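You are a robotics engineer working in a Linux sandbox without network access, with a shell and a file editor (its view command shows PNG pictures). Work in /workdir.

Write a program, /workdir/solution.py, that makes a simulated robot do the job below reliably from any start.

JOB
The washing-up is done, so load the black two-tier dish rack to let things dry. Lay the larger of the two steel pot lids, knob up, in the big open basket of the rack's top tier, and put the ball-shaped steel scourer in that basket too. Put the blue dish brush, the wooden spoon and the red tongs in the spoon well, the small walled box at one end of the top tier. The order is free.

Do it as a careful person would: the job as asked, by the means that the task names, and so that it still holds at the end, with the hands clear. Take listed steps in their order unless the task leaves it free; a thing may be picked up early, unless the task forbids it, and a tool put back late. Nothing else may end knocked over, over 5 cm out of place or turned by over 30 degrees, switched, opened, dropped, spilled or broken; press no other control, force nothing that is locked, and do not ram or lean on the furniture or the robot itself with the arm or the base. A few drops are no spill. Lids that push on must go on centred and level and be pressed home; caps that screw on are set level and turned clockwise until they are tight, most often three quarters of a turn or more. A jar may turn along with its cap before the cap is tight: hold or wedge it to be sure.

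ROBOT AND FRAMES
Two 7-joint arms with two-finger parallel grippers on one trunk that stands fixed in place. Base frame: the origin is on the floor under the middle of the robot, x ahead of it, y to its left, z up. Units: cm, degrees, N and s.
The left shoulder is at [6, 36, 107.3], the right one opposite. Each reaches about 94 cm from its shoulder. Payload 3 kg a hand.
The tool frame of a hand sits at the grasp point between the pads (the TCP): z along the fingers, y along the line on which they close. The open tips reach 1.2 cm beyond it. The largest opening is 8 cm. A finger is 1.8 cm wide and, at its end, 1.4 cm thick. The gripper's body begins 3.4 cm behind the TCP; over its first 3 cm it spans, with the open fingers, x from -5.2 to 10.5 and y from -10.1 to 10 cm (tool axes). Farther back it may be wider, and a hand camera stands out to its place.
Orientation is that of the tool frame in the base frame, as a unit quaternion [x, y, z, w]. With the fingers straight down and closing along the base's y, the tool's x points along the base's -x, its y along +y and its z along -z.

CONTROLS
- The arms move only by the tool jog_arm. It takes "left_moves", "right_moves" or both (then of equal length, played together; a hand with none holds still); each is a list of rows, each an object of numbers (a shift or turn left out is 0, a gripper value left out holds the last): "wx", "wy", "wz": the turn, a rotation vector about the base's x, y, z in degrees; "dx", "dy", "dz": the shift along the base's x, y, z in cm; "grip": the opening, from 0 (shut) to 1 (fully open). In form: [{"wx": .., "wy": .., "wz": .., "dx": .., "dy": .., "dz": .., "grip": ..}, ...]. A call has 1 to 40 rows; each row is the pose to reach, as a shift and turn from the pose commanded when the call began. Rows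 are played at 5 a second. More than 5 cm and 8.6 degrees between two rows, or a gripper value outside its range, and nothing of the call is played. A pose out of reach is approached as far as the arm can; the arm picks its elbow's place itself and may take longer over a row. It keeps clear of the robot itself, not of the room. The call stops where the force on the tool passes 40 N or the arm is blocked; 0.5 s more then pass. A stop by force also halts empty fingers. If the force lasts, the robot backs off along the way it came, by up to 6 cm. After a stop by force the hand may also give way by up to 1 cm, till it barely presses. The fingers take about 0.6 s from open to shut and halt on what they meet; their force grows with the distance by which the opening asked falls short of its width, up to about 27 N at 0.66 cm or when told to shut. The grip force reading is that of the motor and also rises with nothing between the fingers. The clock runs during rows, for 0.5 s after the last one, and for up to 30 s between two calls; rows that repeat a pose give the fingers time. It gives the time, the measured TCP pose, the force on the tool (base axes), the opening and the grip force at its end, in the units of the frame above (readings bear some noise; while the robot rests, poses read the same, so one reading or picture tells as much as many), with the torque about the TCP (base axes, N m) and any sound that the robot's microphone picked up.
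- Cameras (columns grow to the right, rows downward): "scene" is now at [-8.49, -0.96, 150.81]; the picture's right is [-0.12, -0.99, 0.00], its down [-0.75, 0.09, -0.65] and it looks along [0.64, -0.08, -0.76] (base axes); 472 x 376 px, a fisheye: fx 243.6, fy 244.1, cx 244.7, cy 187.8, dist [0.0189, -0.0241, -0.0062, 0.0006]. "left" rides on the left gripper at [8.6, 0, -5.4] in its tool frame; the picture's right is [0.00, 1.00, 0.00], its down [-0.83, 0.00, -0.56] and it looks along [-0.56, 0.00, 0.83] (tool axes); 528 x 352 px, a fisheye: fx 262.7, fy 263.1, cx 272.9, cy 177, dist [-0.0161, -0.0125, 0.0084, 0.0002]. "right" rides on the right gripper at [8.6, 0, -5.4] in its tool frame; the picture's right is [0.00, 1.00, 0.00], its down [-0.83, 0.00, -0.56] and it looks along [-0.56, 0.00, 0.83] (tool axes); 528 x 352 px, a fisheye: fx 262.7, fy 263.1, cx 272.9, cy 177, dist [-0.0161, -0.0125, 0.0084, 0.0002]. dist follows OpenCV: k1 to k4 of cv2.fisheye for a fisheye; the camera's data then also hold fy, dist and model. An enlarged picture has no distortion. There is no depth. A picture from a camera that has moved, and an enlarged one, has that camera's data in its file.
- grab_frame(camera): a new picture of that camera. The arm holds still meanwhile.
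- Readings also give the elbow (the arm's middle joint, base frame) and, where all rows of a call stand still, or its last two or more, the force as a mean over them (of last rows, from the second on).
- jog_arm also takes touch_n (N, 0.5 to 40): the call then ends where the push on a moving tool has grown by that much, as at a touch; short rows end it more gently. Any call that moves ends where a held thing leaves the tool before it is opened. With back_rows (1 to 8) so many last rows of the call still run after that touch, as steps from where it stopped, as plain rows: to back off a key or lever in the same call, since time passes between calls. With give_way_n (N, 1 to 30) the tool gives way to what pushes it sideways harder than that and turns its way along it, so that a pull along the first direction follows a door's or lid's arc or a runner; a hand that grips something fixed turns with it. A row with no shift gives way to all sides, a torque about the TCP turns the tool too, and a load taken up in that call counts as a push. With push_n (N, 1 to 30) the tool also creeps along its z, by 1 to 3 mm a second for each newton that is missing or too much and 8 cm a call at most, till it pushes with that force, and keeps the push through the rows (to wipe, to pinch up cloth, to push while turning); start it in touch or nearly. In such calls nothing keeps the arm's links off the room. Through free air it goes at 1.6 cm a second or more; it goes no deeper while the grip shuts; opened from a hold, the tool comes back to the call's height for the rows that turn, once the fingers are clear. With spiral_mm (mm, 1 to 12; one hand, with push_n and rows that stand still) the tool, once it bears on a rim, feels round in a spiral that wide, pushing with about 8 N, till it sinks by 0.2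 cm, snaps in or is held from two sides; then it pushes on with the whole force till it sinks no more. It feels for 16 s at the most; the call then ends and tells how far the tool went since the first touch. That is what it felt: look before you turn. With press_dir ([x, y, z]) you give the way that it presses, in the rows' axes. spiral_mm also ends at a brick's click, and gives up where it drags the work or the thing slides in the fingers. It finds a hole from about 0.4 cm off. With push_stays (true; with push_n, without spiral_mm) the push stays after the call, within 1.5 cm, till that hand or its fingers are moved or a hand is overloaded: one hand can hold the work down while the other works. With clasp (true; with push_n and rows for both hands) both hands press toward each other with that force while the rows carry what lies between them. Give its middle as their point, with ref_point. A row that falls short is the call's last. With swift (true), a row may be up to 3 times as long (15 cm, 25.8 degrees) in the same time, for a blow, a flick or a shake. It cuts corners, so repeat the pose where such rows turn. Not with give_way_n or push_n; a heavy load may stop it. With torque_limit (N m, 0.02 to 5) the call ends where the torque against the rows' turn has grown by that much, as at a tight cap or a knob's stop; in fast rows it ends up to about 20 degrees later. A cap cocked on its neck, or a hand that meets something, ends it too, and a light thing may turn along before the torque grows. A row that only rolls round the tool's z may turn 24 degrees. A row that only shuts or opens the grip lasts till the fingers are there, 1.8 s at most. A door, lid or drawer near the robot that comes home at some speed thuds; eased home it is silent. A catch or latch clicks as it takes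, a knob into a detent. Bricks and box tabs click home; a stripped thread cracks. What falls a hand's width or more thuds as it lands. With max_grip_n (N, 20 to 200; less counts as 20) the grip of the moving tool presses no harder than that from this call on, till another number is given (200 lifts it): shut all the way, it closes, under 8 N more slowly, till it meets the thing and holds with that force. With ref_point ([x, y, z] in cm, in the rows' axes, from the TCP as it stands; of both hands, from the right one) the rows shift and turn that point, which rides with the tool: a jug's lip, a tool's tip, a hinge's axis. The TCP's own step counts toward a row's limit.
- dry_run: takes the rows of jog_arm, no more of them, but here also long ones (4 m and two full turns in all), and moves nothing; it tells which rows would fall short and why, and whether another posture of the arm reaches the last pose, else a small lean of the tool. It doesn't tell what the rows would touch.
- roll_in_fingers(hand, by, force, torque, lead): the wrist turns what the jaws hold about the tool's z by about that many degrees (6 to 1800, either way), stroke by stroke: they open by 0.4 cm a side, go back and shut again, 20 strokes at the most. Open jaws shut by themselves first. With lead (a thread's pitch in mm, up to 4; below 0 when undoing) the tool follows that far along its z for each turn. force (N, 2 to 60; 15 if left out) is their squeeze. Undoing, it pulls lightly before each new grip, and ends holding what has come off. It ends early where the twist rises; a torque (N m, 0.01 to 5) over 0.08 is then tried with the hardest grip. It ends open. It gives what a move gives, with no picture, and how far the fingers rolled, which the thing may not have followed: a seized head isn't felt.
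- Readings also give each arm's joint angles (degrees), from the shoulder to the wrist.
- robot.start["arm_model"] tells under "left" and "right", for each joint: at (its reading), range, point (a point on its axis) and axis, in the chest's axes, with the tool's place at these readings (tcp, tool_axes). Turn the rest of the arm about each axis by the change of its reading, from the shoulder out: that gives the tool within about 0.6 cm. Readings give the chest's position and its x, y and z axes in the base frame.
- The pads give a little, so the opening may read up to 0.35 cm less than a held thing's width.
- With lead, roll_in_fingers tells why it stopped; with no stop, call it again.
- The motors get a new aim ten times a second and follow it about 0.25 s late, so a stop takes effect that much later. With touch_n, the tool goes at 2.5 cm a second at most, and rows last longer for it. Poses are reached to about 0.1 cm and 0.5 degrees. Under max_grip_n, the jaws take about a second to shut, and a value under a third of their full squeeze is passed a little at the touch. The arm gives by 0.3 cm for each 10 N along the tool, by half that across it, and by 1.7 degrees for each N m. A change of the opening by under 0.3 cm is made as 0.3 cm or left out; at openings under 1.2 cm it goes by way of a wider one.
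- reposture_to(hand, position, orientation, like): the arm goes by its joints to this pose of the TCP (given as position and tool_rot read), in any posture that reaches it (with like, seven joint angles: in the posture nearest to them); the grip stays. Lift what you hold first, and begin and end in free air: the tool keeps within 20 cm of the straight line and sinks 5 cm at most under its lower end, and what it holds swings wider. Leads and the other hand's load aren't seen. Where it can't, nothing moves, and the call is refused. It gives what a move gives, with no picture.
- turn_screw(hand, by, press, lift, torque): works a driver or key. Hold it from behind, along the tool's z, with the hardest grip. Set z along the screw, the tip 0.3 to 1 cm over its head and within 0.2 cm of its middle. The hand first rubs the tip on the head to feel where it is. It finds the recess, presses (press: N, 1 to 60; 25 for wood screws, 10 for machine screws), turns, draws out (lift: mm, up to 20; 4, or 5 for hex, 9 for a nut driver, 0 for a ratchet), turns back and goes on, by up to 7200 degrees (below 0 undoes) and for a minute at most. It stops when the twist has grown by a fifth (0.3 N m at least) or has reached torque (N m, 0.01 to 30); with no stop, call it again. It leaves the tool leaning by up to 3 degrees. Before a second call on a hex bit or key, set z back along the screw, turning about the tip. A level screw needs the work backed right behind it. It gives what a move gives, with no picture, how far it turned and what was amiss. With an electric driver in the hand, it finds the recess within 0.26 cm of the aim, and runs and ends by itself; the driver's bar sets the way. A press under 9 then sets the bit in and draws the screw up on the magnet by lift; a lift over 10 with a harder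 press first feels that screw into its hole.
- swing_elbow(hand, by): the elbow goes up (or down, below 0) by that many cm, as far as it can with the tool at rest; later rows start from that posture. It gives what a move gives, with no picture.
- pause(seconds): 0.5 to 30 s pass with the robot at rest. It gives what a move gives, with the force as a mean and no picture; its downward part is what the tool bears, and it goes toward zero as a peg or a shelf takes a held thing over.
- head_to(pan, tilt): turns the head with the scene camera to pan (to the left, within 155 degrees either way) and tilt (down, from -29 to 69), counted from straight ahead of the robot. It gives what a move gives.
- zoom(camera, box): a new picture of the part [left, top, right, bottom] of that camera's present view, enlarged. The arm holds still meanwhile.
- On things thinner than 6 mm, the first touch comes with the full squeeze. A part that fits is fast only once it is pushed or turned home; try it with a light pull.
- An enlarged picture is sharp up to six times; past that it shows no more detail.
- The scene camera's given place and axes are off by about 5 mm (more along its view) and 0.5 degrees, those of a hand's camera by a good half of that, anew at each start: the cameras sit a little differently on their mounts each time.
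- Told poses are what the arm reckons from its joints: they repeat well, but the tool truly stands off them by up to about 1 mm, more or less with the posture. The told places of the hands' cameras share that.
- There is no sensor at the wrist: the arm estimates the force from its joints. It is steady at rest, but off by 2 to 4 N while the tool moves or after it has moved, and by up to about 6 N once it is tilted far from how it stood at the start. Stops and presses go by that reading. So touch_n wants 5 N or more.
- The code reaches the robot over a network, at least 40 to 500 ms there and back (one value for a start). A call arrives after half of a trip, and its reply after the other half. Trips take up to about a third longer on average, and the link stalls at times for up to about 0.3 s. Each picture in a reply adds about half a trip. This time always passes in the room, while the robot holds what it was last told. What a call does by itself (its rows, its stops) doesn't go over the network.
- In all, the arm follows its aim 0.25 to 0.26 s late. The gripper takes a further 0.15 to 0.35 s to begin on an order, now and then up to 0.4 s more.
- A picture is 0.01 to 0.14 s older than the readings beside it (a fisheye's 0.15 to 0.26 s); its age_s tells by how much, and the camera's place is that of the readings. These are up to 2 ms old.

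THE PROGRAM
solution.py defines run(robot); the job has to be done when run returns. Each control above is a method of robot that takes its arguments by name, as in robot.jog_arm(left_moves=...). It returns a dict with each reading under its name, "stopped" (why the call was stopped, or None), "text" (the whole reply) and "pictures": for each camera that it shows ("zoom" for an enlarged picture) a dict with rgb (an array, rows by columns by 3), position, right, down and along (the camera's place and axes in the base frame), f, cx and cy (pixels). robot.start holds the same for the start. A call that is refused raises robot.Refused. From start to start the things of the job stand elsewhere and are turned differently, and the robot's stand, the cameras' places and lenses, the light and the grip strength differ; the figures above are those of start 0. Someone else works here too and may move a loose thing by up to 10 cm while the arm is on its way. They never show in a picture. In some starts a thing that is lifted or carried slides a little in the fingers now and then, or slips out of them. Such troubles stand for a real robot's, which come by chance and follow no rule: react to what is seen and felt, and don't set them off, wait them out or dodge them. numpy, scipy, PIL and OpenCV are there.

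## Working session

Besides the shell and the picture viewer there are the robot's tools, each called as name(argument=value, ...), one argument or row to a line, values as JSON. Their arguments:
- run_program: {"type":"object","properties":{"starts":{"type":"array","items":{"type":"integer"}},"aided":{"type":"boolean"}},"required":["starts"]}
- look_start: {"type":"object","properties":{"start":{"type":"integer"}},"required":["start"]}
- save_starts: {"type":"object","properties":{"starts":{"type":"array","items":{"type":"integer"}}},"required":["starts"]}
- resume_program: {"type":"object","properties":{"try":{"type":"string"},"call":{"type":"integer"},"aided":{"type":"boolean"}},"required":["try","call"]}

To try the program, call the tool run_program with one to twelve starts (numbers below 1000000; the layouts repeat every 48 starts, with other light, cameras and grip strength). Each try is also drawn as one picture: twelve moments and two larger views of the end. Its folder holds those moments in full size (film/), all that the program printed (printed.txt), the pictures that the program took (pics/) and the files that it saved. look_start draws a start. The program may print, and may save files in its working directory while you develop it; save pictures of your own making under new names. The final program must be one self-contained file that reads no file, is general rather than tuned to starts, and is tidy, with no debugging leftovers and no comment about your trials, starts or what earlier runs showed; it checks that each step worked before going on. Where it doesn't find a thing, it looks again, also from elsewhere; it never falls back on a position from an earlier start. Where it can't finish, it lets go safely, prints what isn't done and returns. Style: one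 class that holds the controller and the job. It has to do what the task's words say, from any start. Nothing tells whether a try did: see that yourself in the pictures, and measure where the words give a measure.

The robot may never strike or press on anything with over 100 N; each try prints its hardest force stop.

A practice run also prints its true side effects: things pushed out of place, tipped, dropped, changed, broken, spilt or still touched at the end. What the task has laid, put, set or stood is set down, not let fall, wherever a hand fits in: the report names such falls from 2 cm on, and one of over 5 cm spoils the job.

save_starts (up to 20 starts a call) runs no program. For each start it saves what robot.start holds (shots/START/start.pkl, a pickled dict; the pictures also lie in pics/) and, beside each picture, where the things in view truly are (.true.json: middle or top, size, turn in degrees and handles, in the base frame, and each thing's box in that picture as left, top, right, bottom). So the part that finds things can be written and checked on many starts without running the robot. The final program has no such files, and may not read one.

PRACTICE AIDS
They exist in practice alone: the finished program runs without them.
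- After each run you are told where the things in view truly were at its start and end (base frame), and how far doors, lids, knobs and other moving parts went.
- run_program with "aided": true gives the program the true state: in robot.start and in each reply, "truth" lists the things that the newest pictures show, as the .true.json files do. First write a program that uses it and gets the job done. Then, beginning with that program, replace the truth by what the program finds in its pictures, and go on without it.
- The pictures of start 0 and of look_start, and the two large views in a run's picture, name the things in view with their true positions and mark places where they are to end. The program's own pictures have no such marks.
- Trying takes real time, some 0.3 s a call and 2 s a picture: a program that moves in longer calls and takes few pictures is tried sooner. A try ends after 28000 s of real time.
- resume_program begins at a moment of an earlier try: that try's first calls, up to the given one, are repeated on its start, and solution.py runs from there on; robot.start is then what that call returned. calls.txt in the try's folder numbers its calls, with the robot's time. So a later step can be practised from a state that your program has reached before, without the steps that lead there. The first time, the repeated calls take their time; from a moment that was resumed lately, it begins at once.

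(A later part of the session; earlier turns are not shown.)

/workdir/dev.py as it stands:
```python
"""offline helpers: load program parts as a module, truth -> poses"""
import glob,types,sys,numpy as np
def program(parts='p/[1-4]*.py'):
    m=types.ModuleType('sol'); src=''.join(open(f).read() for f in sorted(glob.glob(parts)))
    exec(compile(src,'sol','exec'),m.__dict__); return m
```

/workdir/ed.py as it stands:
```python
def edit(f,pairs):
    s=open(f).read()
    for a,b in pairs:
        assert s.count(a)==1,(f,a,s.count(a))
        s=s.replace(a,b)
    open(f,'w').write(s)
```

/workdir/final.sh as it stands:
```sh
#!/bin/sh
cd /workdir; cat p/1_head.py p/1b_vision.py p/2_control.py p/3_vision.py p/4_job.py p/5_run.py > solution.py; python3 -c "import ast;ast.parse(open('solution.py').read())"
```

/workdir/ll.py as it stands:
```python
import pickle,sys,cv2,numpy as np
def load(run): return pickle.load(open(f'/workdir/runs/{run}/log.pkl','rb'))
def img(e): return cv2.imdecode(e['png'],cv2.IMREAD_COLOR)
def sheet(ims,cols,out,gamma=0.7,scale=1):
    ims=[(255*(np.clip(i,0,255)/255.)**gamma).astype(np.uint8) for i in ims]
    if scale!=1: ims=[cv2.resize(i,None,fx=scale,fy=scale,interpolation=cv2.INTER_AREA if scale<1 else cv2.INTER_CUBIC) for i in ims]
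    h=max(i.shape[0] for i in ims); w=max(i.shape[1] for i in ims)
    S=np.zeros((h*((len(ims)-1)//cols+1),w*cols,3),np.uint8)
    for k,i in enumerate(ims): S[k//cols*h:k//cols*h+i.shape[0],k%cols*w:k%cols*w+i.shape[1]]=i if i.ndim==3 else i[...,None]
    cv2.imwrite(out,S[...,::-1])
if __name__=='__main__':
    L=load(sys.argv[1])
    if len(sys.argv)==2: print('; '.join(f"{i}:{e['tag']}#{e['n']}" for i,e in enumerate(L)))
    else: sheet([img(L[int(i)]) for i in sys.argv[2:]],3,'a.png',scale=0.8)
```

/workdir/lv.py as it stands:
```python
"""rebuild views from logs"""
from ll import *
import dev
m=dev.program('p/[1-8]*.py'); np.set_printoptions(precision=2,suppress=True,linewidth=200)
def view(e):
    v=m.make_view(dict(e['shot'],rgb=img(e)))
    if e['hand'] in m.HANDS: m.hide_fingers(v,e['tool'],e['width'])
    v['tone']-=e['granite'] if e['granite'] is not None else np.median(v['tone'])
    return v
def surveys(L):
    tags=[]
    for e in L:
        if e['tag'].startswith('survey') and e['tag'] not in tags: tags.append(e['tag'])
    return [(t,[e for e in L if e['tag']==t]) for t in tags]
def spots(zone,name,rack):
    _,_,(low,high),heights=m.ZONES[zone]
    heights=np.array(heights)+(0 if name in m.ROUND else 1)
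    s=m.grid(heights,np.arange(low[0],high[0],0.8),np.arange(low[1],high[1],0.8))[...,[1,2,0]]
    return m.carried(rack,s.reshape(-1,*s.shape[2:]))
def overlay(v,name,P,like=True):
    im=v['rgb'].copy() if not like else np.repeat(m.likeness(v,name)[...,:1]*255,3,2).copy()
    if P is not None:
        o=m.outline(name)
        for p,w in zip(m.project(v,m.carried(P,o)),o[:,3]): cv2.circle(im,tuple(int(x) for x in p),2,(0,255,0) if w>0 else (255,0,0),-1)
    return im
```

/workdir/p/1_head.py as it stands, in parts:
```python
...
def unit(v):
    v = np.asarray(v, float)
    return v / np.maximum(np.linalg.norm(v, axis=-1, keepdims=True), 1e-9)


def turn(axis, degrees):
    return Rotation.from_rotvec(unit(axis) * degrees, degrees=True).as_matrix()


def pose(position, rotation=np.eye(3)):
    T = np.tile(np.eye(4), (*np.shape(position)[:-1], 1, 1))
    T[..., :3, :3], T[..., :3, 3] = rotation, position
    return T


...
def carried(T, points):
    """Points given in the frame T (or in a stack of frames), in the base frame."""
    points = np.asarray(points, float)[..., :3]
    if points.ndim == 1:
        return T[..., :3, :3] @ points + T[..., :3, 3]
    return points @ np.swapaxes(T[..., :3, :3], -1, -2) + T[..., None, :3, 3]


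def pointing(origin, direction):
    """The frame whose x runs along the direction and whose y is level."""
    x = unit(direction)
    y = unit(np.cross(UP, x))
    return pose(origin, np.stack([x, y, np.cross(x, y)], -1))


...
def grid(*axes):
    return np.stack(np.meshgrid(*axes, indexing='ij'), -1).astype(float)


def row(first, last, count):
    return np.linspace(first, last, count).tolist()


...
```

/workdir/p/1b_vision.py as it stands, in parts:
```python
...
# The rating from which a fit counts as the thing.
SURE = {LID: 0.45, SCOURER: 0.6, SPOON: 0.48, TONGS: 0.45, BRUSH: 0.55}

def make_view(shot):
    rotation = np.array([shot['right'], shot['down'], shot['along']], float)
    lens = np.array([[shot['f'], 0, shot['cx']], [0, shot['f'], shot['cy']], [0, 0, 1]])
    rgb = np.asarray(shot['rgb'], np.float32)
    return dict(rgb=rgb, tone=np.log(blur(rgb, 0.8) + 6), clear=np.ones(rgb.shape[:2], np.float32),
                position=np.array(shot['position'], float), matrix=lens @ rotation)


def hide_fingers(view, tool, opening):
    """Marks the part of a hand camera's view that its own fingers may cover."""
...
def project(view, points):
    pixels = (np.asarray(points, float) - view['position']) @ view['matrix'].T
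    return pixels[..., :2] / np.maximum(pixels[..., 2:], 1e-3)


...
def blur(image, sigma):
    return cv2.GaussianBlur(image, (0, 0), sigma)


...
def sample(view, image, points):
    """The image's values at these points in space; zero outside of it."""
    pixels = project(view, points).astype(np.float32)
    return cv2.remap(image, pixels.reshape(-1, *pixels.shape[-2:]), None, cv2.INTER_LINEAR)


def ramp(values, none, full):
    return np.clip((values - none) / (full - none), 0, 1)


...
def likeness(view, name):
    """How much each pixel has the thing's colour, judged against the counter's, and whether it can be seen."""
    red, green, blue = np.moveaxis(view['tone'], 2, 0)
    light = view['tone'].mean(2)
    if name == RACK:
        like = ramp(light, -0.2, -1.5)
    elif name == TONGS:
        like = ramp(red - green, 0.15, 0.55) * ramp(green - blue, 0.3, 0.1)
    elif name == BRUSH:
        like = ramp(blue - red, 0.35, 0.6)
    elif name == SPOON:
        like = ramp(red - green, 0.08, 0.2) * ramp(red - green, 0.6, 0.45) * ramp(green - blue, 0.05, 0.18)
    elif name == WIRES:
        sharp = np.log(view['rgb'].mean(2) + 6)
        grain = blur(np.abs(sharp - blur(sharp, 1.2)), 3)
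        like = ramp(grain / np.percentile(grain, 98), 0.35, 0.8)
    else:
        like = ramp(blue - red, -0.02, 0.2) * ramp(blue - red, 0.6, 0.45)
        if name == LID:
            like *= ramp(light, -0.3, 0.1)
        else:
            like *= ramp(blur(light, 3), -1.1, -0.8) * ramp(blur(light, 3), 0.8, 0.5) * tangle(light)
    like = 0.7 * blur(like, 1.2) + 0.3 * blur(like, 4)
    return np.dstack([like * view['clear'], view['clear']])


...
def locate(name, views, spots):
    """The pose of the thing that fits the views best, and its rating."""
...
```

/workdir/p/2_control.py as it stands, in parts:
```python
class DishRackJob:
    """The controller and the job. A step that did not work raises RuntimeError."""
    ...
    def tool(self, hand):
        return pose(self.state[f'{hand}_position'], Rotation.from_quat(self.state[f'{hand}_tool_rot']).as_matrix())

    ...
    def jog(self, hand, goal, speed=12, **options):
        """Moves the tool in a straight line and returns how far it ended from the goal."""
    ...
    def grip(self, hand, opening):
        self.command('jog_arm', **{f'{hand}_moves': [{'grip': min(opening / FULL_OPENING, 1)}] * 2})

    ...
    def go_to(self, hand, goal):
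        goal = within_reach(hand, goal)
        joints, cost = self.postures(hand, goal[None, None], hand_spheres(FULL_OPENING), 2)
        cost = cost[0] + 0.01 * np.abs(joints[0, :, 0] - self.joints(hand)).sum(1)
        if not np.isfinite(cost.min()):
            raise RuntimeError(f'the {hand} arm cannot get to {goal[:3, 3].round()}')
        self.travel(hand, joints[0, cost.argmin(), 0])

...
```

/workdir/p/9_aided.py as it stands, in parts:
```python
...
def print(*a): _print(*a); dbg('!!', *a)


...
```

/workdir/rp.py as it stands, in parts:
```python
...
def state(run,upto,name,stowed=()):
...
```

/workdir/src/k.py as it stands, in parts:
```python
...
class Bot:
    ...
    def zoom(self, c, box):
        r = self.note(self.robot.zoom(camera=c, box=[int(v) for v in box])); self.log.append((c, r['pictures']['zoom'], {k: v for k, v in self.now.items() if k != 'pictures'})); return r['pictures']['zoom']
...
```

```bash
cd /workdir; cat > pv.py <<'E'
"""views from a clean run's pics"""
from lv import *
import json
CAM=np.array([[0,1,0],[-0.83,0,-0.56],[-0.56,0,0.83]])
def pview(run,n,tone=None,width=8):
    j=json.load(open(f'runs/{run}/pics/{n:03d}_zoom.json')); rgb=cv2.imread(f'runs/{run}/pics/{n:03d}_zoom.png')[...,::-1]
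    v=m.make_view(dict(j,rgb=rgb)); R=np.array([j['right'],j['down'],j['along']]).T@m.unit(CAM)
    v['tool']=m.pose(np.array(j['position'])-R@m.CAMERA_PLACE,R); m.hide_fingers(v,v['tool'],width)
    if tone is not None: v['tone']-=tone
    return v
def counter_tone(run,rack,side):
    for f in sorted(__import__('glob').glob(f'runs/{run}/pics/*_zoom.json'))[1:]:
        v=pview(run,int(f[-13:-10]))
        if abs(v['position'][2]-155)<6 and v['position'][0]<0: continue
        if side>0 and v['position'][1]<10: continue
        strip=m.carried(rack,m.grid(range(-10,16),side*np.arange(36,60),0).reshape(-1,3))
        t=m.sample(v,np.dstack([v['tone'],v['clear']]),strip)[0]
        if (t[:,3]>.99).sum()>60: return np.median(t[t[:,3]>.99,:3],axis=0)
E
cat > v27.py <<'E'
from pv import *
run='026_start1007'; rack=m.pose([63.8,-25,86],m.turn(m.UP,0.7)); tone=counter_tone(run,rack,-1); ims=[]
for ns in ((337,339,341,343),(365,367,369,371)):
    V=[pview(run,n,tone) for n in ns]; P,r=m.locate(m.SPOON,V,spots('rack',m.SPOON,rack)); L=np.linalg.inv(rack)@P
    print(r,m.carried(L,[m.X,15*m.X,28.8*m.X]))
    for like in (False,True):
      for v in V:
        x,y=m.project(v,m.carried(rack,[-7,18,26])).astype(int); w=120
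        im=overlay(v,m.SPOON,P if like else None,like); im=im if like else 255*(im/255)**0.7
        ims.append(cv2.resize(cv2.getRectSubPix(im,(2*w,2*w),(float(x),float(y))),(300,300)))
sheet(ims,4,'a.png',gamma=1)
E
python3 v27.py
```

```text
0.21206395018868465 [[-10.09  26.91  35.92]
 [ -1.38  31.11  25.8 ]
 [  7.21  35.25  15.82]]
0.2352314625754494 [[ -8.48   9.56  17.89]
 [-10.01  20.26  26.79]
 [-11.52  30.8   35.57]]
```

View /workdir/a.png

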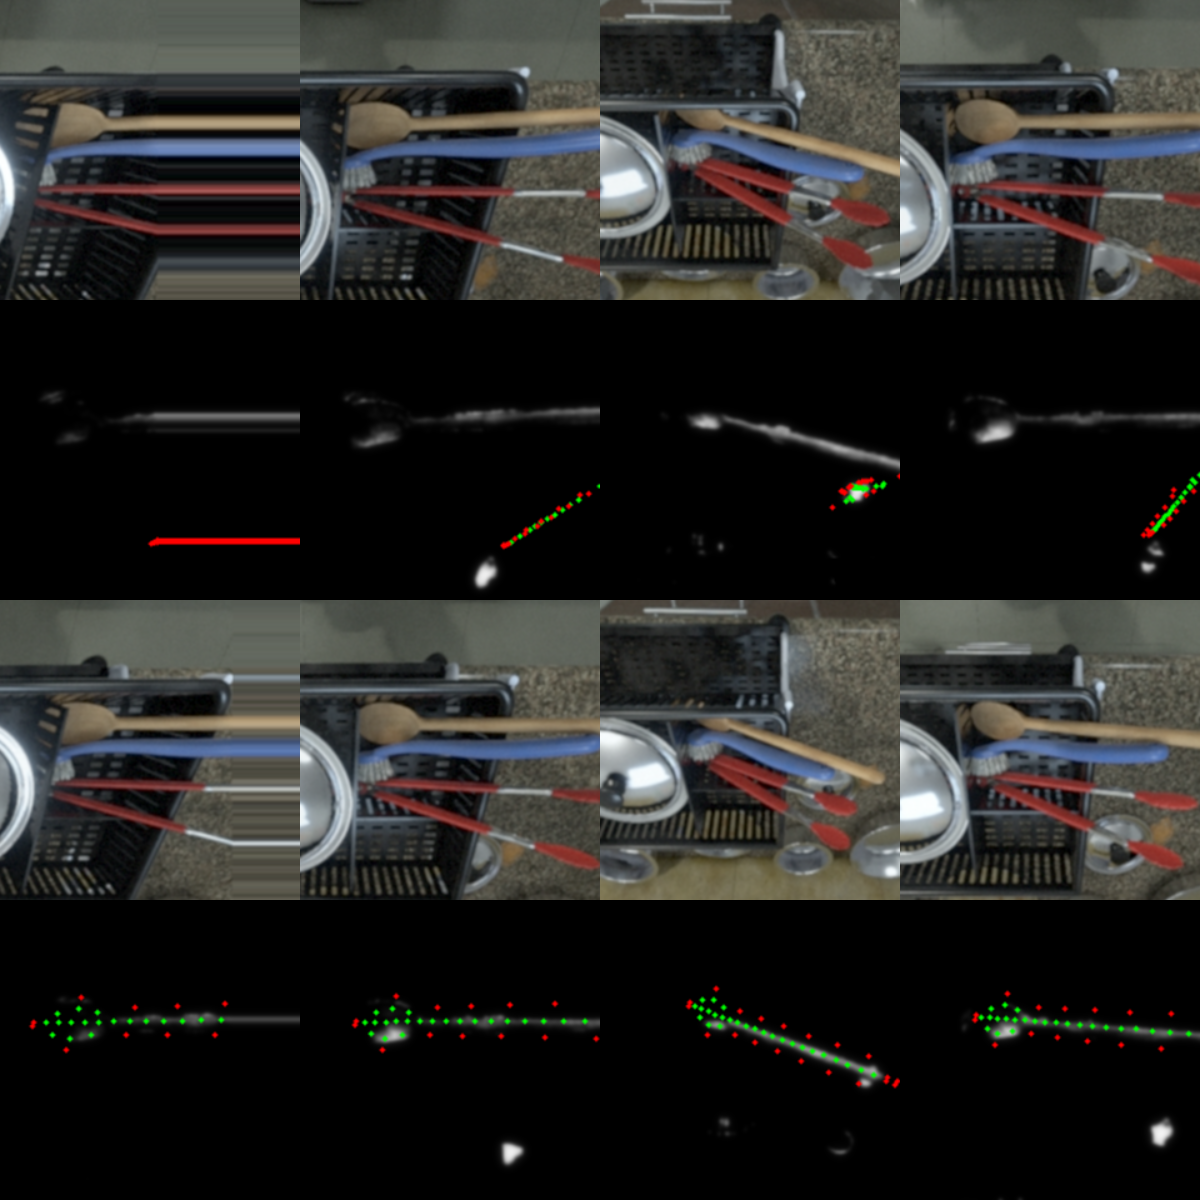

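```bash
cd /workdir; cat > v28.py <<'E'
from pv import *
import glob
run='026_start1007'; rack=m.pose([63.8,-25,86],m.turn(m.UP,0.7)); tone=counter_tone(run,rack,-1); print(tone,-np.diff(tone))
P=rack@m.pointing([-8.4,8.8,17.3],[-3,21.2,17.7])
for f in sorted(glob.glob(f'runs/{run}/pics/*_zoom.json')):
    n=int(f[-13:-10]); v=pview(run,n,tone)
    if v['position'][2]<135 or v['position'][0]<0: continue
    out=[]
    for side in (-1,1):
        strip=m.carried(rack,m.grid(range(-10,16),side*np.arange(36,60),0).reshape(-1,3))
        t=m.sample(v,np.dstack([v['tone'],v['clear']]),strip)[0]; k=t[:,3]>.99
        out.append((int(k.sum()),-np.diff(np.median(t[k,:3],0)),round(float(np.median(t[k,:3])),2)) if k.sum()>20 else None)
    t=m.sample(v,np.dstack([v['tone'],v['clear']]),m.carried(P,m.row([2,0,0],[28,0,0],30)))[0]; k=t[:,3]>.99
    if n<20 or n>150 and k.sum()>10 and n%3==0: print(n,v['position'].round(),out,'spoon',-np.diff(np.median(t[k,:3],0)) if k.any() else '')
E
python3 v28.py | cut -c1-200
```

```text
[4.3  4.23 4.04] [0.06 0.2 ]
3 [ 42. -26. 151.] [(624, array([0.01, 0.01], dtype=float32), -0.1), (624, array([-0.06, -0.06], dtype=float32), -0.12)] spoon [-0.22 -0.12]
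7 [ 51. -39. 144.] [(624, array([-0., -0.], dtype=float32), -0.0), (298, array([-0.11, -0.24], dtype=float32), -1.93)] spoon [-0.13 -0.25]
9 [ 51. -24. 143.] [(559, array([ 0.01, -0.01], dtype=float32), -0.24), (599, array([-0.04, -0.04], dtype=float32), -0.16)] spoon [-0.18 -0.23]
12 [ 36.  -9. 142.] [(285, array([-0.14, -0.21], dtype=float32), -1.85), (624, array([-0.04, -0.03], dtype=float32), 0.01)] spoon [-0.06 -0.26]
14 [ 49. -13. 142.] [(271, array([-0.1, -0.2], dtype=float32), -2.13), (624, array([-0.04, -0.04], dtype=float32), -0.04)] spoon [-0.15 -0.17]
180 [ 44.  -9. 146.] [(276, array([-0.16, -0.19], dtype=float32), -1.7), (624, array([-0.05, -0.02], dtype=float32), -0.21)] spoon [-0.14 -0.13]
228 [ 51. -39. 144.] [(624, array([ 0.03, -0.  ], dtype=float32), -0.09), (307, array([-0.16, -0.26], dtype=float32), -1.81)] spoon [-0.11 -0.19]
234 [ 49. -13. 142.] [(270, array([-0.15, -0.22], dtype=float32), -1.78), (624, array([-0.03, -0.  ], dtype=float32), -0.14)] spoon [-0.02 -0.01]
267 [ 52. -25. 143.] [(561, array([-0.02,  0.01], dtype=float32), -0.2), (595, array([ 0.02, -0.02], dtype=float32), -0.18)] spoon [-0.02  0.01]
339 [ 52. -25. 143.] [(560, array([-0.01, -0.01], dtype=float32), -0.27), (596, array([-0.04, -0.02], dtype=float32), -0.26)] spoon [0.11 0.14]
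369 [ 30.  -4. 146.] [(270, array([-0.12, -0.23], dtype=float32), -1.6), (624, array([-0.03, -0.01], dtype=float32), -0.11)] spoon [0.1  0.07]
```

```bash
cd /workdir; cat > v29.py <<'E'
from lv import *
import glob,os
from multiprocessing import Pool
old=m.likeness
def variant(a,b,c,d,e=None):
    def likeness(view,name):
        if name!=m.SPOON: return old(view,name)
        red,green,blue=np.moveaxis(view['tone'],2,0)
        like=m.ramp(red-green,a,b)*m.ramp(red-green,.6,.45)*m.ramp(green-blue,c,d)
        if e: like=like*m.ramp(red-blue,*e)
        like=0.7*m.blur(like,1.2)+0.3*m.blur(like,4)
        return np.dstack([like*view['clear'],view['clear']])
    return likeness
VARS=[variant(.08,.2,.05,.18),variant(.05,.15,.02,.12),variant(.02,.1,0,.08,(.12,.26))]
def one(run):
    out=[]; L=load(run); seen={}
    for t,E in surveys(L):
        if len(E)<4: continue
        zone=t.split()[1]; T=E[-1]['truth']; R=E[-1]['rack']; sp=T.get('wooden spoon')
        inrack=sp['centre'][2]>100; here=zone==('rack' if inrack else 'left')
        key=(zone,here)
        if key==('rack',True) and not all(T[k]['centre'][2]>100 for k in('tongs','dish brush')): continue
        if key==('rack',False) and T['large steel lid']['centre'][2]<100: continue
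        if key in seen: continue
        seen[key]=1
        V=[view(e) for e in E]; S=spots(zone,m.SPOON,R); rs=[]
        for var in VARS:
            m.likeness=var; P,r=m.locate(m.SPOON,V,S)
            hit=here and P is not None and np.linalg.norm(m.carried(P,[20.85,0,0])-sp['handles'][0])<2.5
            rs.append(round(float(r),2)*(1 if hit or not here else -1))
        out.append((key,rs,run))
    return out
if __name__=='__main__':
    runs=[os.path.basename(d) for d in sorted(glob.glob('runs/02[015]_start*'))]
    res=sum(Pool(2).map(one,runs),[])
    for key in sorted({r[0] for r in res}):
        for i in range(len(VARS)):
            x=sorted(r[1][i] for r in res if r[0]==key); print(key,i,len(x),x[:6] if key[1] else x[-6:],np.median(x))
E
time OMP_NUM_THREADS=1 python3 v29.py | cut -c1-200
```

```text
('left', False) 0 36 [0.45, 0.45, 0.45, 0.46, 0.46, 0.47] 0.415
('left', False) 1 36 [0.47, 0.47, 0.48, 0.48, 0.48, 0.5] 0.44
('left', False) 2 36 [0.48, 0.48, 0.48, 0.48, 0.48, 0.5] 0.45
('left', True) 0 36 [0.82, 0.83, 0.84, 0.85, 0.86, 0.86] 0.89
('left', True) 1 36 [0.9, 0.9, 0.9, 0.9, 0.9, 0.9] 0.91
('left', True) 2 36 [0.89, 0.9, 0.9, 0.91, 0.91, 0.91] 0.91
('rack', False) 0 36 [0.31, 0.31, 0.32, 0.33, 0.33, 0.38] 0.28
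('rack', False) 1 36 [0.36, 0.36, 0.37, 0.38, 0.46, 0.51] 0.33
('rack', False) 2 36 [0.38, 0.39, 0.39, 0.39, 0.39, 0.47] 0.36
('rack', True) 0 34 [-0.54, -0.45, -0.43, -0.38, 0.35, 0.36] 0.49
('rack', True) 1 34 [-0.68, -0.57, 0.48, 0.51, 0.56, 0.57] 0.705
('rack', True) 2 34 [-0.68, -0.58, 0.5, 0.53, 0.58, 0.59] 0.735
('right', False) 0 36 [0.15, 0.15, 0.15, 0.17, 0.18, 0.19] 0.14
('right', False) 1 36 [0.15, 0.15, 0.15, 0.17, 0.18, 0.19] 0.14
('right', False) 2 36 [0.15, 0.16, 0.17, 0.17, 0.18, 0.19] 0.14
real	2m3.717s
user	3m34.889s
sys	0m6.226s
```

```bash
cd /workdir; python3 - <<'E'
from ed import edit
edit('p/1b_vision.py',[("ramp(red - green, 0.08, 0.2) * ramp(red - green, 0.6, 0.45) * ramp(green - blue, 0.05, 0.18)","ramp(red - green, 0.05, 0.15) * ramp(red - green, 0.6, 0.45) * ramp(green - blue, 0.02, 0.12)")])
E
cat > v30.py <<'E'
from lv import *
import glob,os
from multiprocessing import Pool
NAMES=[n for n in m.THINGS if any(a in n for a in sys.argv[1].split(','))]
def one(run):
    out=[]; L=load(run); seen={}
    for t,E in surveys(L):
      if len(E)<4: continue
      zone=t.split()[1]; T=E[-1]['truth']; R=E[-1]['rack']; V=None
      fresh=set(sum([e['fresh'] for e in E],[]))
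      count=sum(T[k]['centre'][2]>100 for k in m.TRUE_NAMES.values() if k in T)
      for name in NAMES:
        sp=T.get(m.TRUE_NAMES[name]); c=sp['centre']
        here=zone==('rack' if c[2]>100 else 'left' if c[1]>R[1,3] else 'right')
        key=(name,zone,here,zone=='rack' and here and count==5)
        if here and m.TRUE_NAMES[name] not in fresh: continue
        if zone=='rack' and count==0 or key in seen: continue
        seen[key]=1
        V=V or [view(e) for e in E]; P,r=m.locate(name,V,spots(zone,name,R))
        if P is None: continue
        err=m.carried(P,m.HANDLE[name])-(sp.get('handles') or [c])[0]
        hit=here and np.linalg.norm(err)<2.5
        out.append((key,round(float(r),2),bool(hit),run+':'+t.split()[2],(np.linalg.inv(R)@P)[:3,3].round().tolist(),err.round(1).tolist()))
    return out
if __name__=='__main__':
    runs=[os.path.basename(d) for d in sorted(glob.glob('runs/02[015]_start*'))]
    res=sum(Pool(2).map(one,runs),[])
    for key in sorted({r[0] for r in res}):
        x=sorted(r[1:] for r in res if r[0]==key)
        if key[2]: print(key,len(x),[a[0] for a in x if a[1]][:5],np.median([a[0] for a in x]),'MISS',[a for a in x if not a[1]][:4])
        else: print(key,len(x),'false',[(a[0],a[2],a[3]) for a in x[-2:]],np.median([a[0] for a in x]))
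E
time OMP_NUM_THREADS=1 python3 v30.py spoon,tongs,brush,lid | cut -c1-420
```

```text
('dish brush', 'left', False, False) 4 false [(0.18, '021_start70:264', [34.0, 93.0, -0.0]), (0.18, '021_start74:307', [34.0, 98.0, -0.0])] 0.175
('dish brush', 'left', True, False) 36 [0.88, 0.88, 0.89, 0.89, 0.89] 0.89 MISS []
('dish brush', 'rack', False, False) 36 false [(0.44, '025_start90:39', [7.0, 40.0, 19.0]), (0.49, '021_start78:41', [-0.0, 43.0, 25.0])] 0.41
('dish brush', 'rack', True, False) 3 [0.82, 0.88, 0.91] 0.88 MISS []
('dish brush', 'rack', True, True) 33 [0.78, 0.78, 0.79, 0.8, 0.81] 0.88 MISS []
('dish brush', 'right', False, False) 36 false [(0.36, '025_start85:147', [19.0, -58.0, 15.0]), (0.37, '020_start57:147', [38.0, -63.0, 1.0])] 0.34
('large lid', 'left', False, False) 36 false [(0.22, '021_start63:49', [23.0, 36.0, -0.0]), (0.31, '025_start89:49', [1.0, 95.0, 2.0])] 0.2
('large lid', 'left', True, False) 36 [0.72, 0.72, 0.73, 0.73, 0.76] 0.79 MISS []
('large lid', 'rack', True, False) 36 [0.61, 0.62, 0.69, 0.73, 0.74] 0.81 MISS [(0.18, False, '020_start68:63', [-20.0, 9.0, 28.0], [-24.2, 2.3, 3.8])]
('large lid', 'rack', True, True) 33 [0.53, 0.6, 0.68, 0.72, 0.73] 0.8 MISS []
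('large lid', 'right', False, False) 36 false [(0.23, '025_start90:122', [33.0, -52.0, 8.0]), (0.24, '021_start76:148', [33.0, -52.0, 8.0])] 0.195
('tongs', 'left', False, False) 36 false [(0.23, '021_start77:14', [36.0, 86.0, 24.0]), (0.23, '021_start79:13', [46.0, 94.0, 1.0])] 0.21
('tongs', 'rack', False, False) 36 false [(0.27, '020_start56:40', [14.0, -36.0, 43.0]), (0.31, '025_start85:40', [-10.0, -35.0, 15.0])] 0.23
('tongs', 'rack', True, False) 34 [0.78, 0.8, 0.8, 0.81, 0.82] 0.83 MISS []
('tongs', 'rack', True, True) 33 [0.53, 0.6, 0.61, 0.62, 0.63] 0.75 MISS []
('tongs', 'right', False, False) 3 false [(0.2, '020_start61:313', [40.0, -73.0, 1.0]), (0.2, '021_start70:274', [36.0, -77.0, 1.0])] 0.2
('tongs', 'right', True, False) 36 [0.69, 0.71, 0.73, 0.73, 0.73] 0.765 MISS []
('wooden spoon', 'left', False, False) 36 false [(0.48, '025_start83:210', [24.0, 46.0, 0.0]), (0.5, '025_start82:226', [24.0, 46.0, -0.0])] 0.44
('wooden spoon', 'left', True, False) 36 [0.9, 0.9, 0.9, 0.9, 0.9] 0.91 MISS []
('wooden spoon', 'rack', False, False) 36 false [(0.46, '020_start56:40', [-1.0, 56.0, 14.0]), (0.51, '020_start69:40', [-9.0, 54.0, 15.0])] 0.33
('wooden spoon', 'rack', True, False) 36 [0.74, 0.78, 0.79, 0.8, 0.8] 0.82 MISS []
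('wooden spoon', 'rack', True, True) 33 [0.48, 0.51, 0.56, 0.57, 0.58] 0.71 MISS [(0.57, False, '020_start56:239', [-7.0, 33.0, 36.0], [-1.0, -9.0, -6.6]), (0.68, False, '025_start84:241', [-7.0, 33.0, 36.0], [-1.3, -8.8, -6.0])]
('wooden spoon', 'right', False, False) 36 false [(0.18, '025_start86:147', [27.0, -64.0, 0.0]), (0.19, '025_start85:147', [26.0, -64.0, -0.0])] 0.14
real	3m34.545s
user	6m12.220s
sys	0m17.992s
```

```bash
cd /workdir; sed -i 's/SPOON: 0.48/SPOON: 0.58/' p/1b_vision.py; python3 v27.py; for s in 1009 1003 1010; do sed -n '84,106p' runs/026_start$s/calls.txt | awk '{printf "%s:%s:%s ",$1,$2,substr($4,1,3)}'; echo; done; grep -h -A4 "plan right direct.*1.6\]" runs/025_start*/debug.txt | grep -E "touch" | cut -c1-120
```

```text
0.5002195490817449 [[ -8.54   9.82  18.43]
 [-10.06  20.64  27.19]
 [-11.56  31.31  35.81]]
0.5134199574917148 [[ -8.41   9.73  17.87]
 [-10.    20.32  26.9 ]
 [-11.56  30.75  35.79]]
84:157.3:rep 85:159.3:rep 86:161.5:rep 87:162.7:jog 88:166.3:jog 89:166.6:zoo 90:167.9:jog 91:170.5:jog 92:172.8:jog 93:174.4:jog 94:178.7:jog 95:181.8:rep 96:188.8:jog 97:191.8:jog 98:193.4:jog 99:196.0:jog 100:197.7:jog 101:199.8:rep 102:201.8:rep 103:202.2:zoo 104:203.8:rep 105:204.1:zoo 106:206.4:rep 
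84:140.1:rep 85:142.0:rep 86:144.0:rep 87:145.0:jog 88:148.4:jog 89:148.5:zoo 90:149.6:jog 91:152.1:jog 92:154.6:jog 93:156.2:jog 94:160.2:jog 95:163.0:rep 96:170.0:jog 97:172.6:jog 98:174.6:jog 99:177.0:jog 100:178.8:jog 101:180.7:rep 102:182.6:rep 103:182.7:zoo 104:184.0:rep 105:184.1:zoo 106:186.0:rep 
84:133.3:zoo 85:135.0:rep 86:135.1:zoo 87:136.4:rep 88:136.6:zoo 89:138.5:rep 90:138.6:zoo 91:146.7:rep 92:148.1:rep 93:149.1:jog 94:152.5:jog 95:152.6:zoo 96:153.7:jog 97:156.1:jog 98:158.1:jog 99:159.5:jog 100:160.9:rep 101:161.8:jog 102:167.6:jog 103:169.0:jog 104:171.4:jog 105:174.8:jog 106:175.6:rep 
   #93 jog_ t=169 [64.9, -42.58, 107.68] w3.78 touch
```

```bash
cd /workdir; cat > solution.py <<'E'
import numpy as np
def run(robot):
    r=robot.start
    def show(r): print(r['right_position'],r['right_tool_rot'],r['right_gripper_width'],r['right_contact_force'],r['right_torque'],(r['stopped'] or '')[:70])
    def truth():
        g=robot.grab_frame(camera='scene')
        print('  ',[(t['name'],t['centre'],t['tilt']) for t in g.get('truth',[]) if 'scourer' in t['name'] or 'large' in t['name'] or t['name']=='dish rack'])
    show(r); truth()
    for i in range(6):
        r=robot.jog_arm(right_moves=[{'dz':-0.2},{'dz':-0.4},{'dz':-0.4},{'dz':-0.4}],touch_n=12); show(r)
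        if r['stopped']: break
    truth()
    robot.zoom(camera='scene',box=[250,170,370,260])
    r=robot.jog_arm(right_moves=[{'grip':1}]*2); show(r); truth()
E
```

```text
(no output)
```

resume_program(
  try="runs/026_start1009",
  call=97,
  aided=true,
)

```text
start 1009: the program ran to its end; ended at 210 s after 11 calls; force stops 0; side effects: scourer is still touched; dish rack is still touched; picture: runs/027_start1009/film.png
truly, at the start (base frame, cm): large steel lid middle [65.5, 13.1, 88.9], turned 0.0 degrees; dish rack top basket top [64.3, -36.5, 103.6], turned 180.0 degrees; steel scourer middle [63.8, 31.1, 87.7], turned -159.0 degrees; dish brush middle [81.0, 26.0, 88.0], turned -88.0 degrees; dish rack spoon well top [58.9, -14.8, 103.6], turned 180.0 degrees; wooden spoon middle [65.0, 40.0, 86.8], turned 180.0 degrees; tongs middle [66.6, -58.9, 87.5], turned -170.0 degrees
truly, at the end (base frame, cm): large steel lid middle [64.4, -33.2, 111.1], turned -30.0 degrees; dish rack top basket top [64.4, -36.6, 103.6], turned -180.0 degrees; steel scourer middle [64.9, -47.7, 106.6], turned 133.0 degrees; dish brush middle [81.0, 26.0, 88.0], turned -88.0 degrees; dish rack spoon well top [59.0, -14.9, 103.6], turned -180.0 degrees; wooden spoon middle [65.0, 40.0, 86.8], turned 180.0 degrees; tongs middle [66.6, -58.9, 87.5], turned -170.0 degrees; dish rack middle [62.5, -29.5, 99.7], turned -180.0 degrees; black-rimmed bowl middle [84.6, -77.4, 88.2], turned 180.0 degrees; dish soap bar middle [84.2, -81.1, 88.2], turned 180.0 degrees; top drawer middle [77.9, -24.5, 72.4], slid to -0.0 (shut 0.0, open 51.5); sink plug middle [98.5, -66.5, 87.8], turned 180.0 degrees
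truly, parts that move: kettle lid turns from 0 (shut) to 82 (open) degrees: -0 at the start, -0 to -0 on the way, -0 at the end; kettle switch turns from 0 (shut) to 14 (open) degrees: 0 at the start, 0 to 0 on the way, 0 at the end; top drawer slides from 0 (shut) to 515 (open) mm: -0 at the start, -0 to -0 on the way, -0 at the end; right low cupboard door turns from 0 (shut) to 108 (open) degrees: 0 at the start, 0 to 0 on the way, 0 at the end
[64.71, -47.4, 107.77] [0.708, -0.707, 0.001, 0.002] 3.77 [0.6, 1.6, 1.0] [0.36, 0.01, -0.02] stopped in row 11 (right hand): the force on the tool changed by as mu
   [('large steel lid', [64.0, -33.1, 111.2], 0), ('steel scourer', [64.7, -47.8, 107.9], 0), ('dish rack', [62.5, -29.5, 99.7], 0)]
[64.68, -47.4, 107.52] [0.708, -0.706, 0.002, 0.002] 3.77 [0.4, 3.8, 2.9] [0.2, 0.03, -0.1] 
[64.67, -47.41, 107.15] [0.708, -0.706, 0.003, 0.001] 3.77 [-0.5, 2.8, 3.4] [0.27, 0.12, 0.03] 
[64.67, -47.41, 107.12] [0.708, -0.706, 0.006, -0.001] 3.76 [-2.8, 3.0, 8.6] [0.25, -0.03, 0.04] 
[64.67, -47.42, 107.07] [0.708, -0.706, 0.009, -0.004] 3.74 [-4.7, 3.3, 15.2] [0.22, -0.23, 0.05] 
[64.66, -47.42, 107.04] [0.708, -0.706, 0.013, -0.007] 3.74 [-6.6, 3.5, 20.4] [0.21, -0.38, 0.07] 
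[64.69, -47.4, 107.0] [0.708, -0.706, 0.017, -0.009] 3.74 [-9.8, 3.9, 27.2] [0.18, -0.57, 0.07] 
   [('large steel lid', [64.0, -33.1, 111.2], 0), ('steel scourer', [64.7, -47.8, 107.2], 2), ('dish rack', [62.5, -29.5, 99.7], 0)]
[64.88, -47.41, 107.29] [0.707, -0.706, 0.034, -0.025] 5.28 [2.2, -2.0, 3.4] [0.33, -1.36, -0.16] 
   [('large steel lid', [64.4, -33.2, 111.1], 1), ('steel scourer', [64.9, -47.7, 106.6], 2), ('dish rack', [62.5, -29.5, 99.7], 0)]
```

```bash
cd /workdir; grep -h "opened" runs/025_start*/debug.txt | grep -E "y \[-?1. " | awk '{print $2,$4,$5}' | tr '\n' ';'; cat p/1_head.py p/1b_vision.py p/2_control.py p/3_vision.py p/4_job.py > solution.py; cat >> solution.py <<'E'

def run(robot):
    j=DishRackJob(robot); j.rack=pose([63.65,-29.9,86]); h='right'
    R=Rotation.from_quat([0.7071,-0.7071,0,0]).as_matrix()
    at=lambda x,y,z: j.rack@pose([x,y,z],R)
    j.go_to(h,at(0.5,-17.5,36))
    for w in (3.8,6,8):
        j.grip(h,w)
        for x in (0,0.9):
            out=[]
            for y in (-16.6,-17.1,-17.6,-18.1,-18.6):
                j.jog(h,at(x,y,23.8),8); j.jog(h,at(x,y,19),1.5,touch_n=7)
                out.append('%.1f t%s'%(j.tool(h)[2,3]-86,np.round(j.state['right_torque'][:2],1)))
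                j.jog(h,at(x,y,23.8),8)
            print(w,x,*out,sep=' | ')
    g=robot.grab_frame(camera='scene')
    print('  ',[(t['name'],t['centre'],t['tilt']) for t in g.get('truth',[]) if 'large' in t['name'] or t['name']=='dish rack'])
E
sed -n '44,52p' runs/026_start1009/calls.txt | tr '\n' ';'
```

```text
3.89 7.57 0.0;4.06 7.51 0.0;4.14 7.41 0.0;3.92 7.73 0.1;3.81 7.62 0.0;3.83 7.5 0.0;3.8 7.99 0.1;3.8 7.63 0.1;4.23 8.01 0.0;4.09 7.39 0.1;3.78 7.77 0.0;3.67 8.0 0.0;3.81 7.38 0.1;3.78 7.36 0.0;44 80.2 s zoom;45 81.9 s reposture_to;46 82.2 s zoom;47 84.5 s reposture_to;48 84.8 s zoom;49 87.2 s reposture_to;50 87.4 s zoom;51 92.2 s reposture_to;52 94.6 s reposture_to;
```

resume_program(
  try="runs/026_start1009",
  call=44,
  aided=true,
)

```text
start 1009: the program ran to its end; ended at 247 s after 96 calls; force stops 0; side effects: none; picture: runs/028_start1009/film.png
truly, at the start (base frame, cm): large steel lid middle [65.5, 13.1, 88.9], turned 0.0 degrees; dish rack top basket top [64.3, -36.5, 103.6], turned 180.0 degrees; steel scourer middle [63.8, 31.1, 87.7], turned -159.0 degrees; dish brush middle [81.0, 26.0, 88.0], turned -88.0 degrees; dish rack spoon well top [58.9, -14.8, 103.6], turned 180.0 degrees; wooden spoon middle [65.0, 40.0, 86.8], turned 180.0 degrees; tongs middle [66.6, -58.9, 87.5], turned -170.0 degrees
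truly, at the end (base frame, cm): large steel lid middle [64.0, -33.1, 111.2], turned -30.0 degrees; dish rack top basket top [64.3, -36.5, 103.6], turned 180.0 degrees; steel scourer middle [63.8, 31.1, 87.7], turned -159.0 degrees; dish brush middle [81.0, 26.0, 88.0], turned -88.0 degrees; dish rack spoon well top [58.9, -14.8, 103.6], turned 180.0 degrees; wooden spoon middle [65.0, 40.0, 86.8], turned 180.0 degrees; tongs middle [66.6, -58.9, 87.5], turned -170.0 degrees; dish rack middle [62.5, -29.5, 99.7], turned 180.0 degrees; sponge middle [84.0, -76.3, 88.4]; black-rimmed bowl middle [84.6, -77.4, 88.2], turned 180.0 degrees; dish soap bar middle [84.2, -81.1, 88.2], turned 180.0 degrees; sink plug middle [98.5, -66.5, 87.8], turned 180.0 degrees
truly, parts that move: kettle lid turns from 0 (shut) to 82 (open) degrees: -0 at the start, -0 to -0 on the way, -0 at the end; kettle switch turns from 0 (shut) to 14 (open) degrees: 0 at the start, 0 to 0 on the way, 0 at the end; top drawer slides from 0 (shut) to 515 (open) mm: -0 at the start, -0 to -0 on the way, -0 at the end
3.8 | 0 | 19.6 t[0.2 0.2] | 21.4 t[ 0.  -0.2] | 21.4 t[0.2 0.2] | 21.4 t[0.4 0. ] | 21.4 t[0.2 0.1]
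3.8 | 0.9 | 19.6 t[0.2 0.1] | 20.9 t[ 0.4 -0. ] | 20.9 t[0.3 0. ] | 20.9 t[ 0.1 -0.1] | 20.8 t[ 0.2 -0.1]
6 | 0 | 19.6 t[ 0.3 -0.1] | 21.9 t[ 0.3 -0.1] | 22.0 t[ 0.2 -0.2] | 22.0 t[0.3 0.1] | 22.0 t[0.3 0.3]
6 | 0.9 | 19.6 t[0.3 0. ] | 21.7 t[0.1 0.1] | 21.7 t[0.2 0.1] | 21.7 t[ 0.2 -0.1] | 21.7 t[ 0.4 -0. ]
8 | 0 | 19.6 t[0.3 0.1] | 22.5 t[ 0.2 -0.2] | 22.5 t[ 0.4 -0.2] | 22.5 t[0.2 0. ] | 22.6 t[0.2 0.2]
8 | 0.9 | 19.6 t[0.3 0.3] | 22.2 t[0.2 0.1] | 22.2 t[ 0.1 -0.1] | 22.3 t[0.2 0. ] | 22.2 t[0.2 0. ]
   [('large steel lid', [64.0, -33.1, 111.2], 0), ('dish rack', [62.5, -29.5, 99.7], 0)]
```

```bash
cd /workdir; python3 - <<'E'
s=open('solution.py').read()
s=s.replace("for w in (3.8,6,8):","for w in (8,):").replace("for x in (0,0.9):","for x in (0.6,1.3):").replace("(-16.6,-17.1,-17.6,-18.1,-18.6)","(-15,-15.3,-15.6,-15.9,-16.2,-16.5,-16.7,-16.9,-17.1)").replace("out.append('%.1f t%s'%(j.tool(h)[2,3]-86,np.round(j.state['right_torque'][:2],1)))","out.append('%.2f: %.1f'%(j.tool(h)[1,3]+29.9,j.tool(h)[2,3]-86))").replace("at(x,y,19)","at(x,y,20.2)")
open('solution.py','w').write(s)
E
```

```text
(no output)
```

resume_program(
  try="runs/026_start1009",
  call=44,
  aided=true,
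)

```text
start 1009: the program ran to its end; ended at 177 s after 58 calls; force stops 0; side effects: none; picture: runs/029_start1009/film.png
truly, at the start (base frame, cm): large steel lid middle [65.5, 13.1, 88.9], turned 0.0 degrees; dish rack top basket top [64.3, -36.5, 103.6], turned 180.0 degrees; steel scourer middle [63.8, 31.1, 87.7], turned -159.0 degrees; dish brush middle [81.0, 26.0, 88.0], turned -88.0 degrees; dish rack spoon well top [58.9, -14.8, 103.6], turned 180.0 degrees; wooden spoon middle [65.0, 40.0, 86.8], turned 180.0 degrees; tongs middle [66.6, -58.9, 87.5], turned -170.0 degrees
truly, at the end (base frame, cm): large steel lid middle [64.0, -33.1, 111.2], turned -30.0 degrees; steel scourer middle [63.8, 31.1, 87.7], turned -159.0 degrees; dish brush middle [81.0, 26.0, 88.0], turned -88.0 degrees; dish rack spoon well top [58.9, -14.8, 103.6], turned 180.0 degrees; wooden spoon middle [65.0, 40.0, 86.8], turned 180.0 degrees; tongs middle [66.6, -58.9, 87.5], turned -170.0 degrees; dish rack middle [62.5, -29.5, 99.7], turned 180.0 degrees; sponge middle [84.0, -76.3, 88.4]; black-rimmed bowl middle [84.6, -77.4, 88.2], turned 180.0 degrees; dish soap bar middle [84.2, -81.1, 88.2], turned 180.0 degrees
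truly, parts that move: top drawer slides from 0 (shut) to 515 (open) mm: -0 at the start, -0 to -0 on the way, -0 at the end
8 | 0.6 | -14.98: 22.3 | -15.23: 22.2 | -15.58: 22.2 | -15.88: 22.2 | -16.29: 20.2 | -16.52: 20.2 | -16.66: 20.2 | -16.91: 20.2 | -17.11: 22.2
8 | 1.3 | -14.96: 22.4 | -15.32: 22.5 | -15.55: 22.5 | -15.88: 22.4 | -16.16: 20.2 | -16.53: 20.2 | -16.72: 20.2 | -16.92: 20.4 | -17.05: 22.4
   [('large steel lid', [64.0, -33.1, 111.2], 0), ('dish rack', [62.5, -29.5, 99.7], 0)]
```

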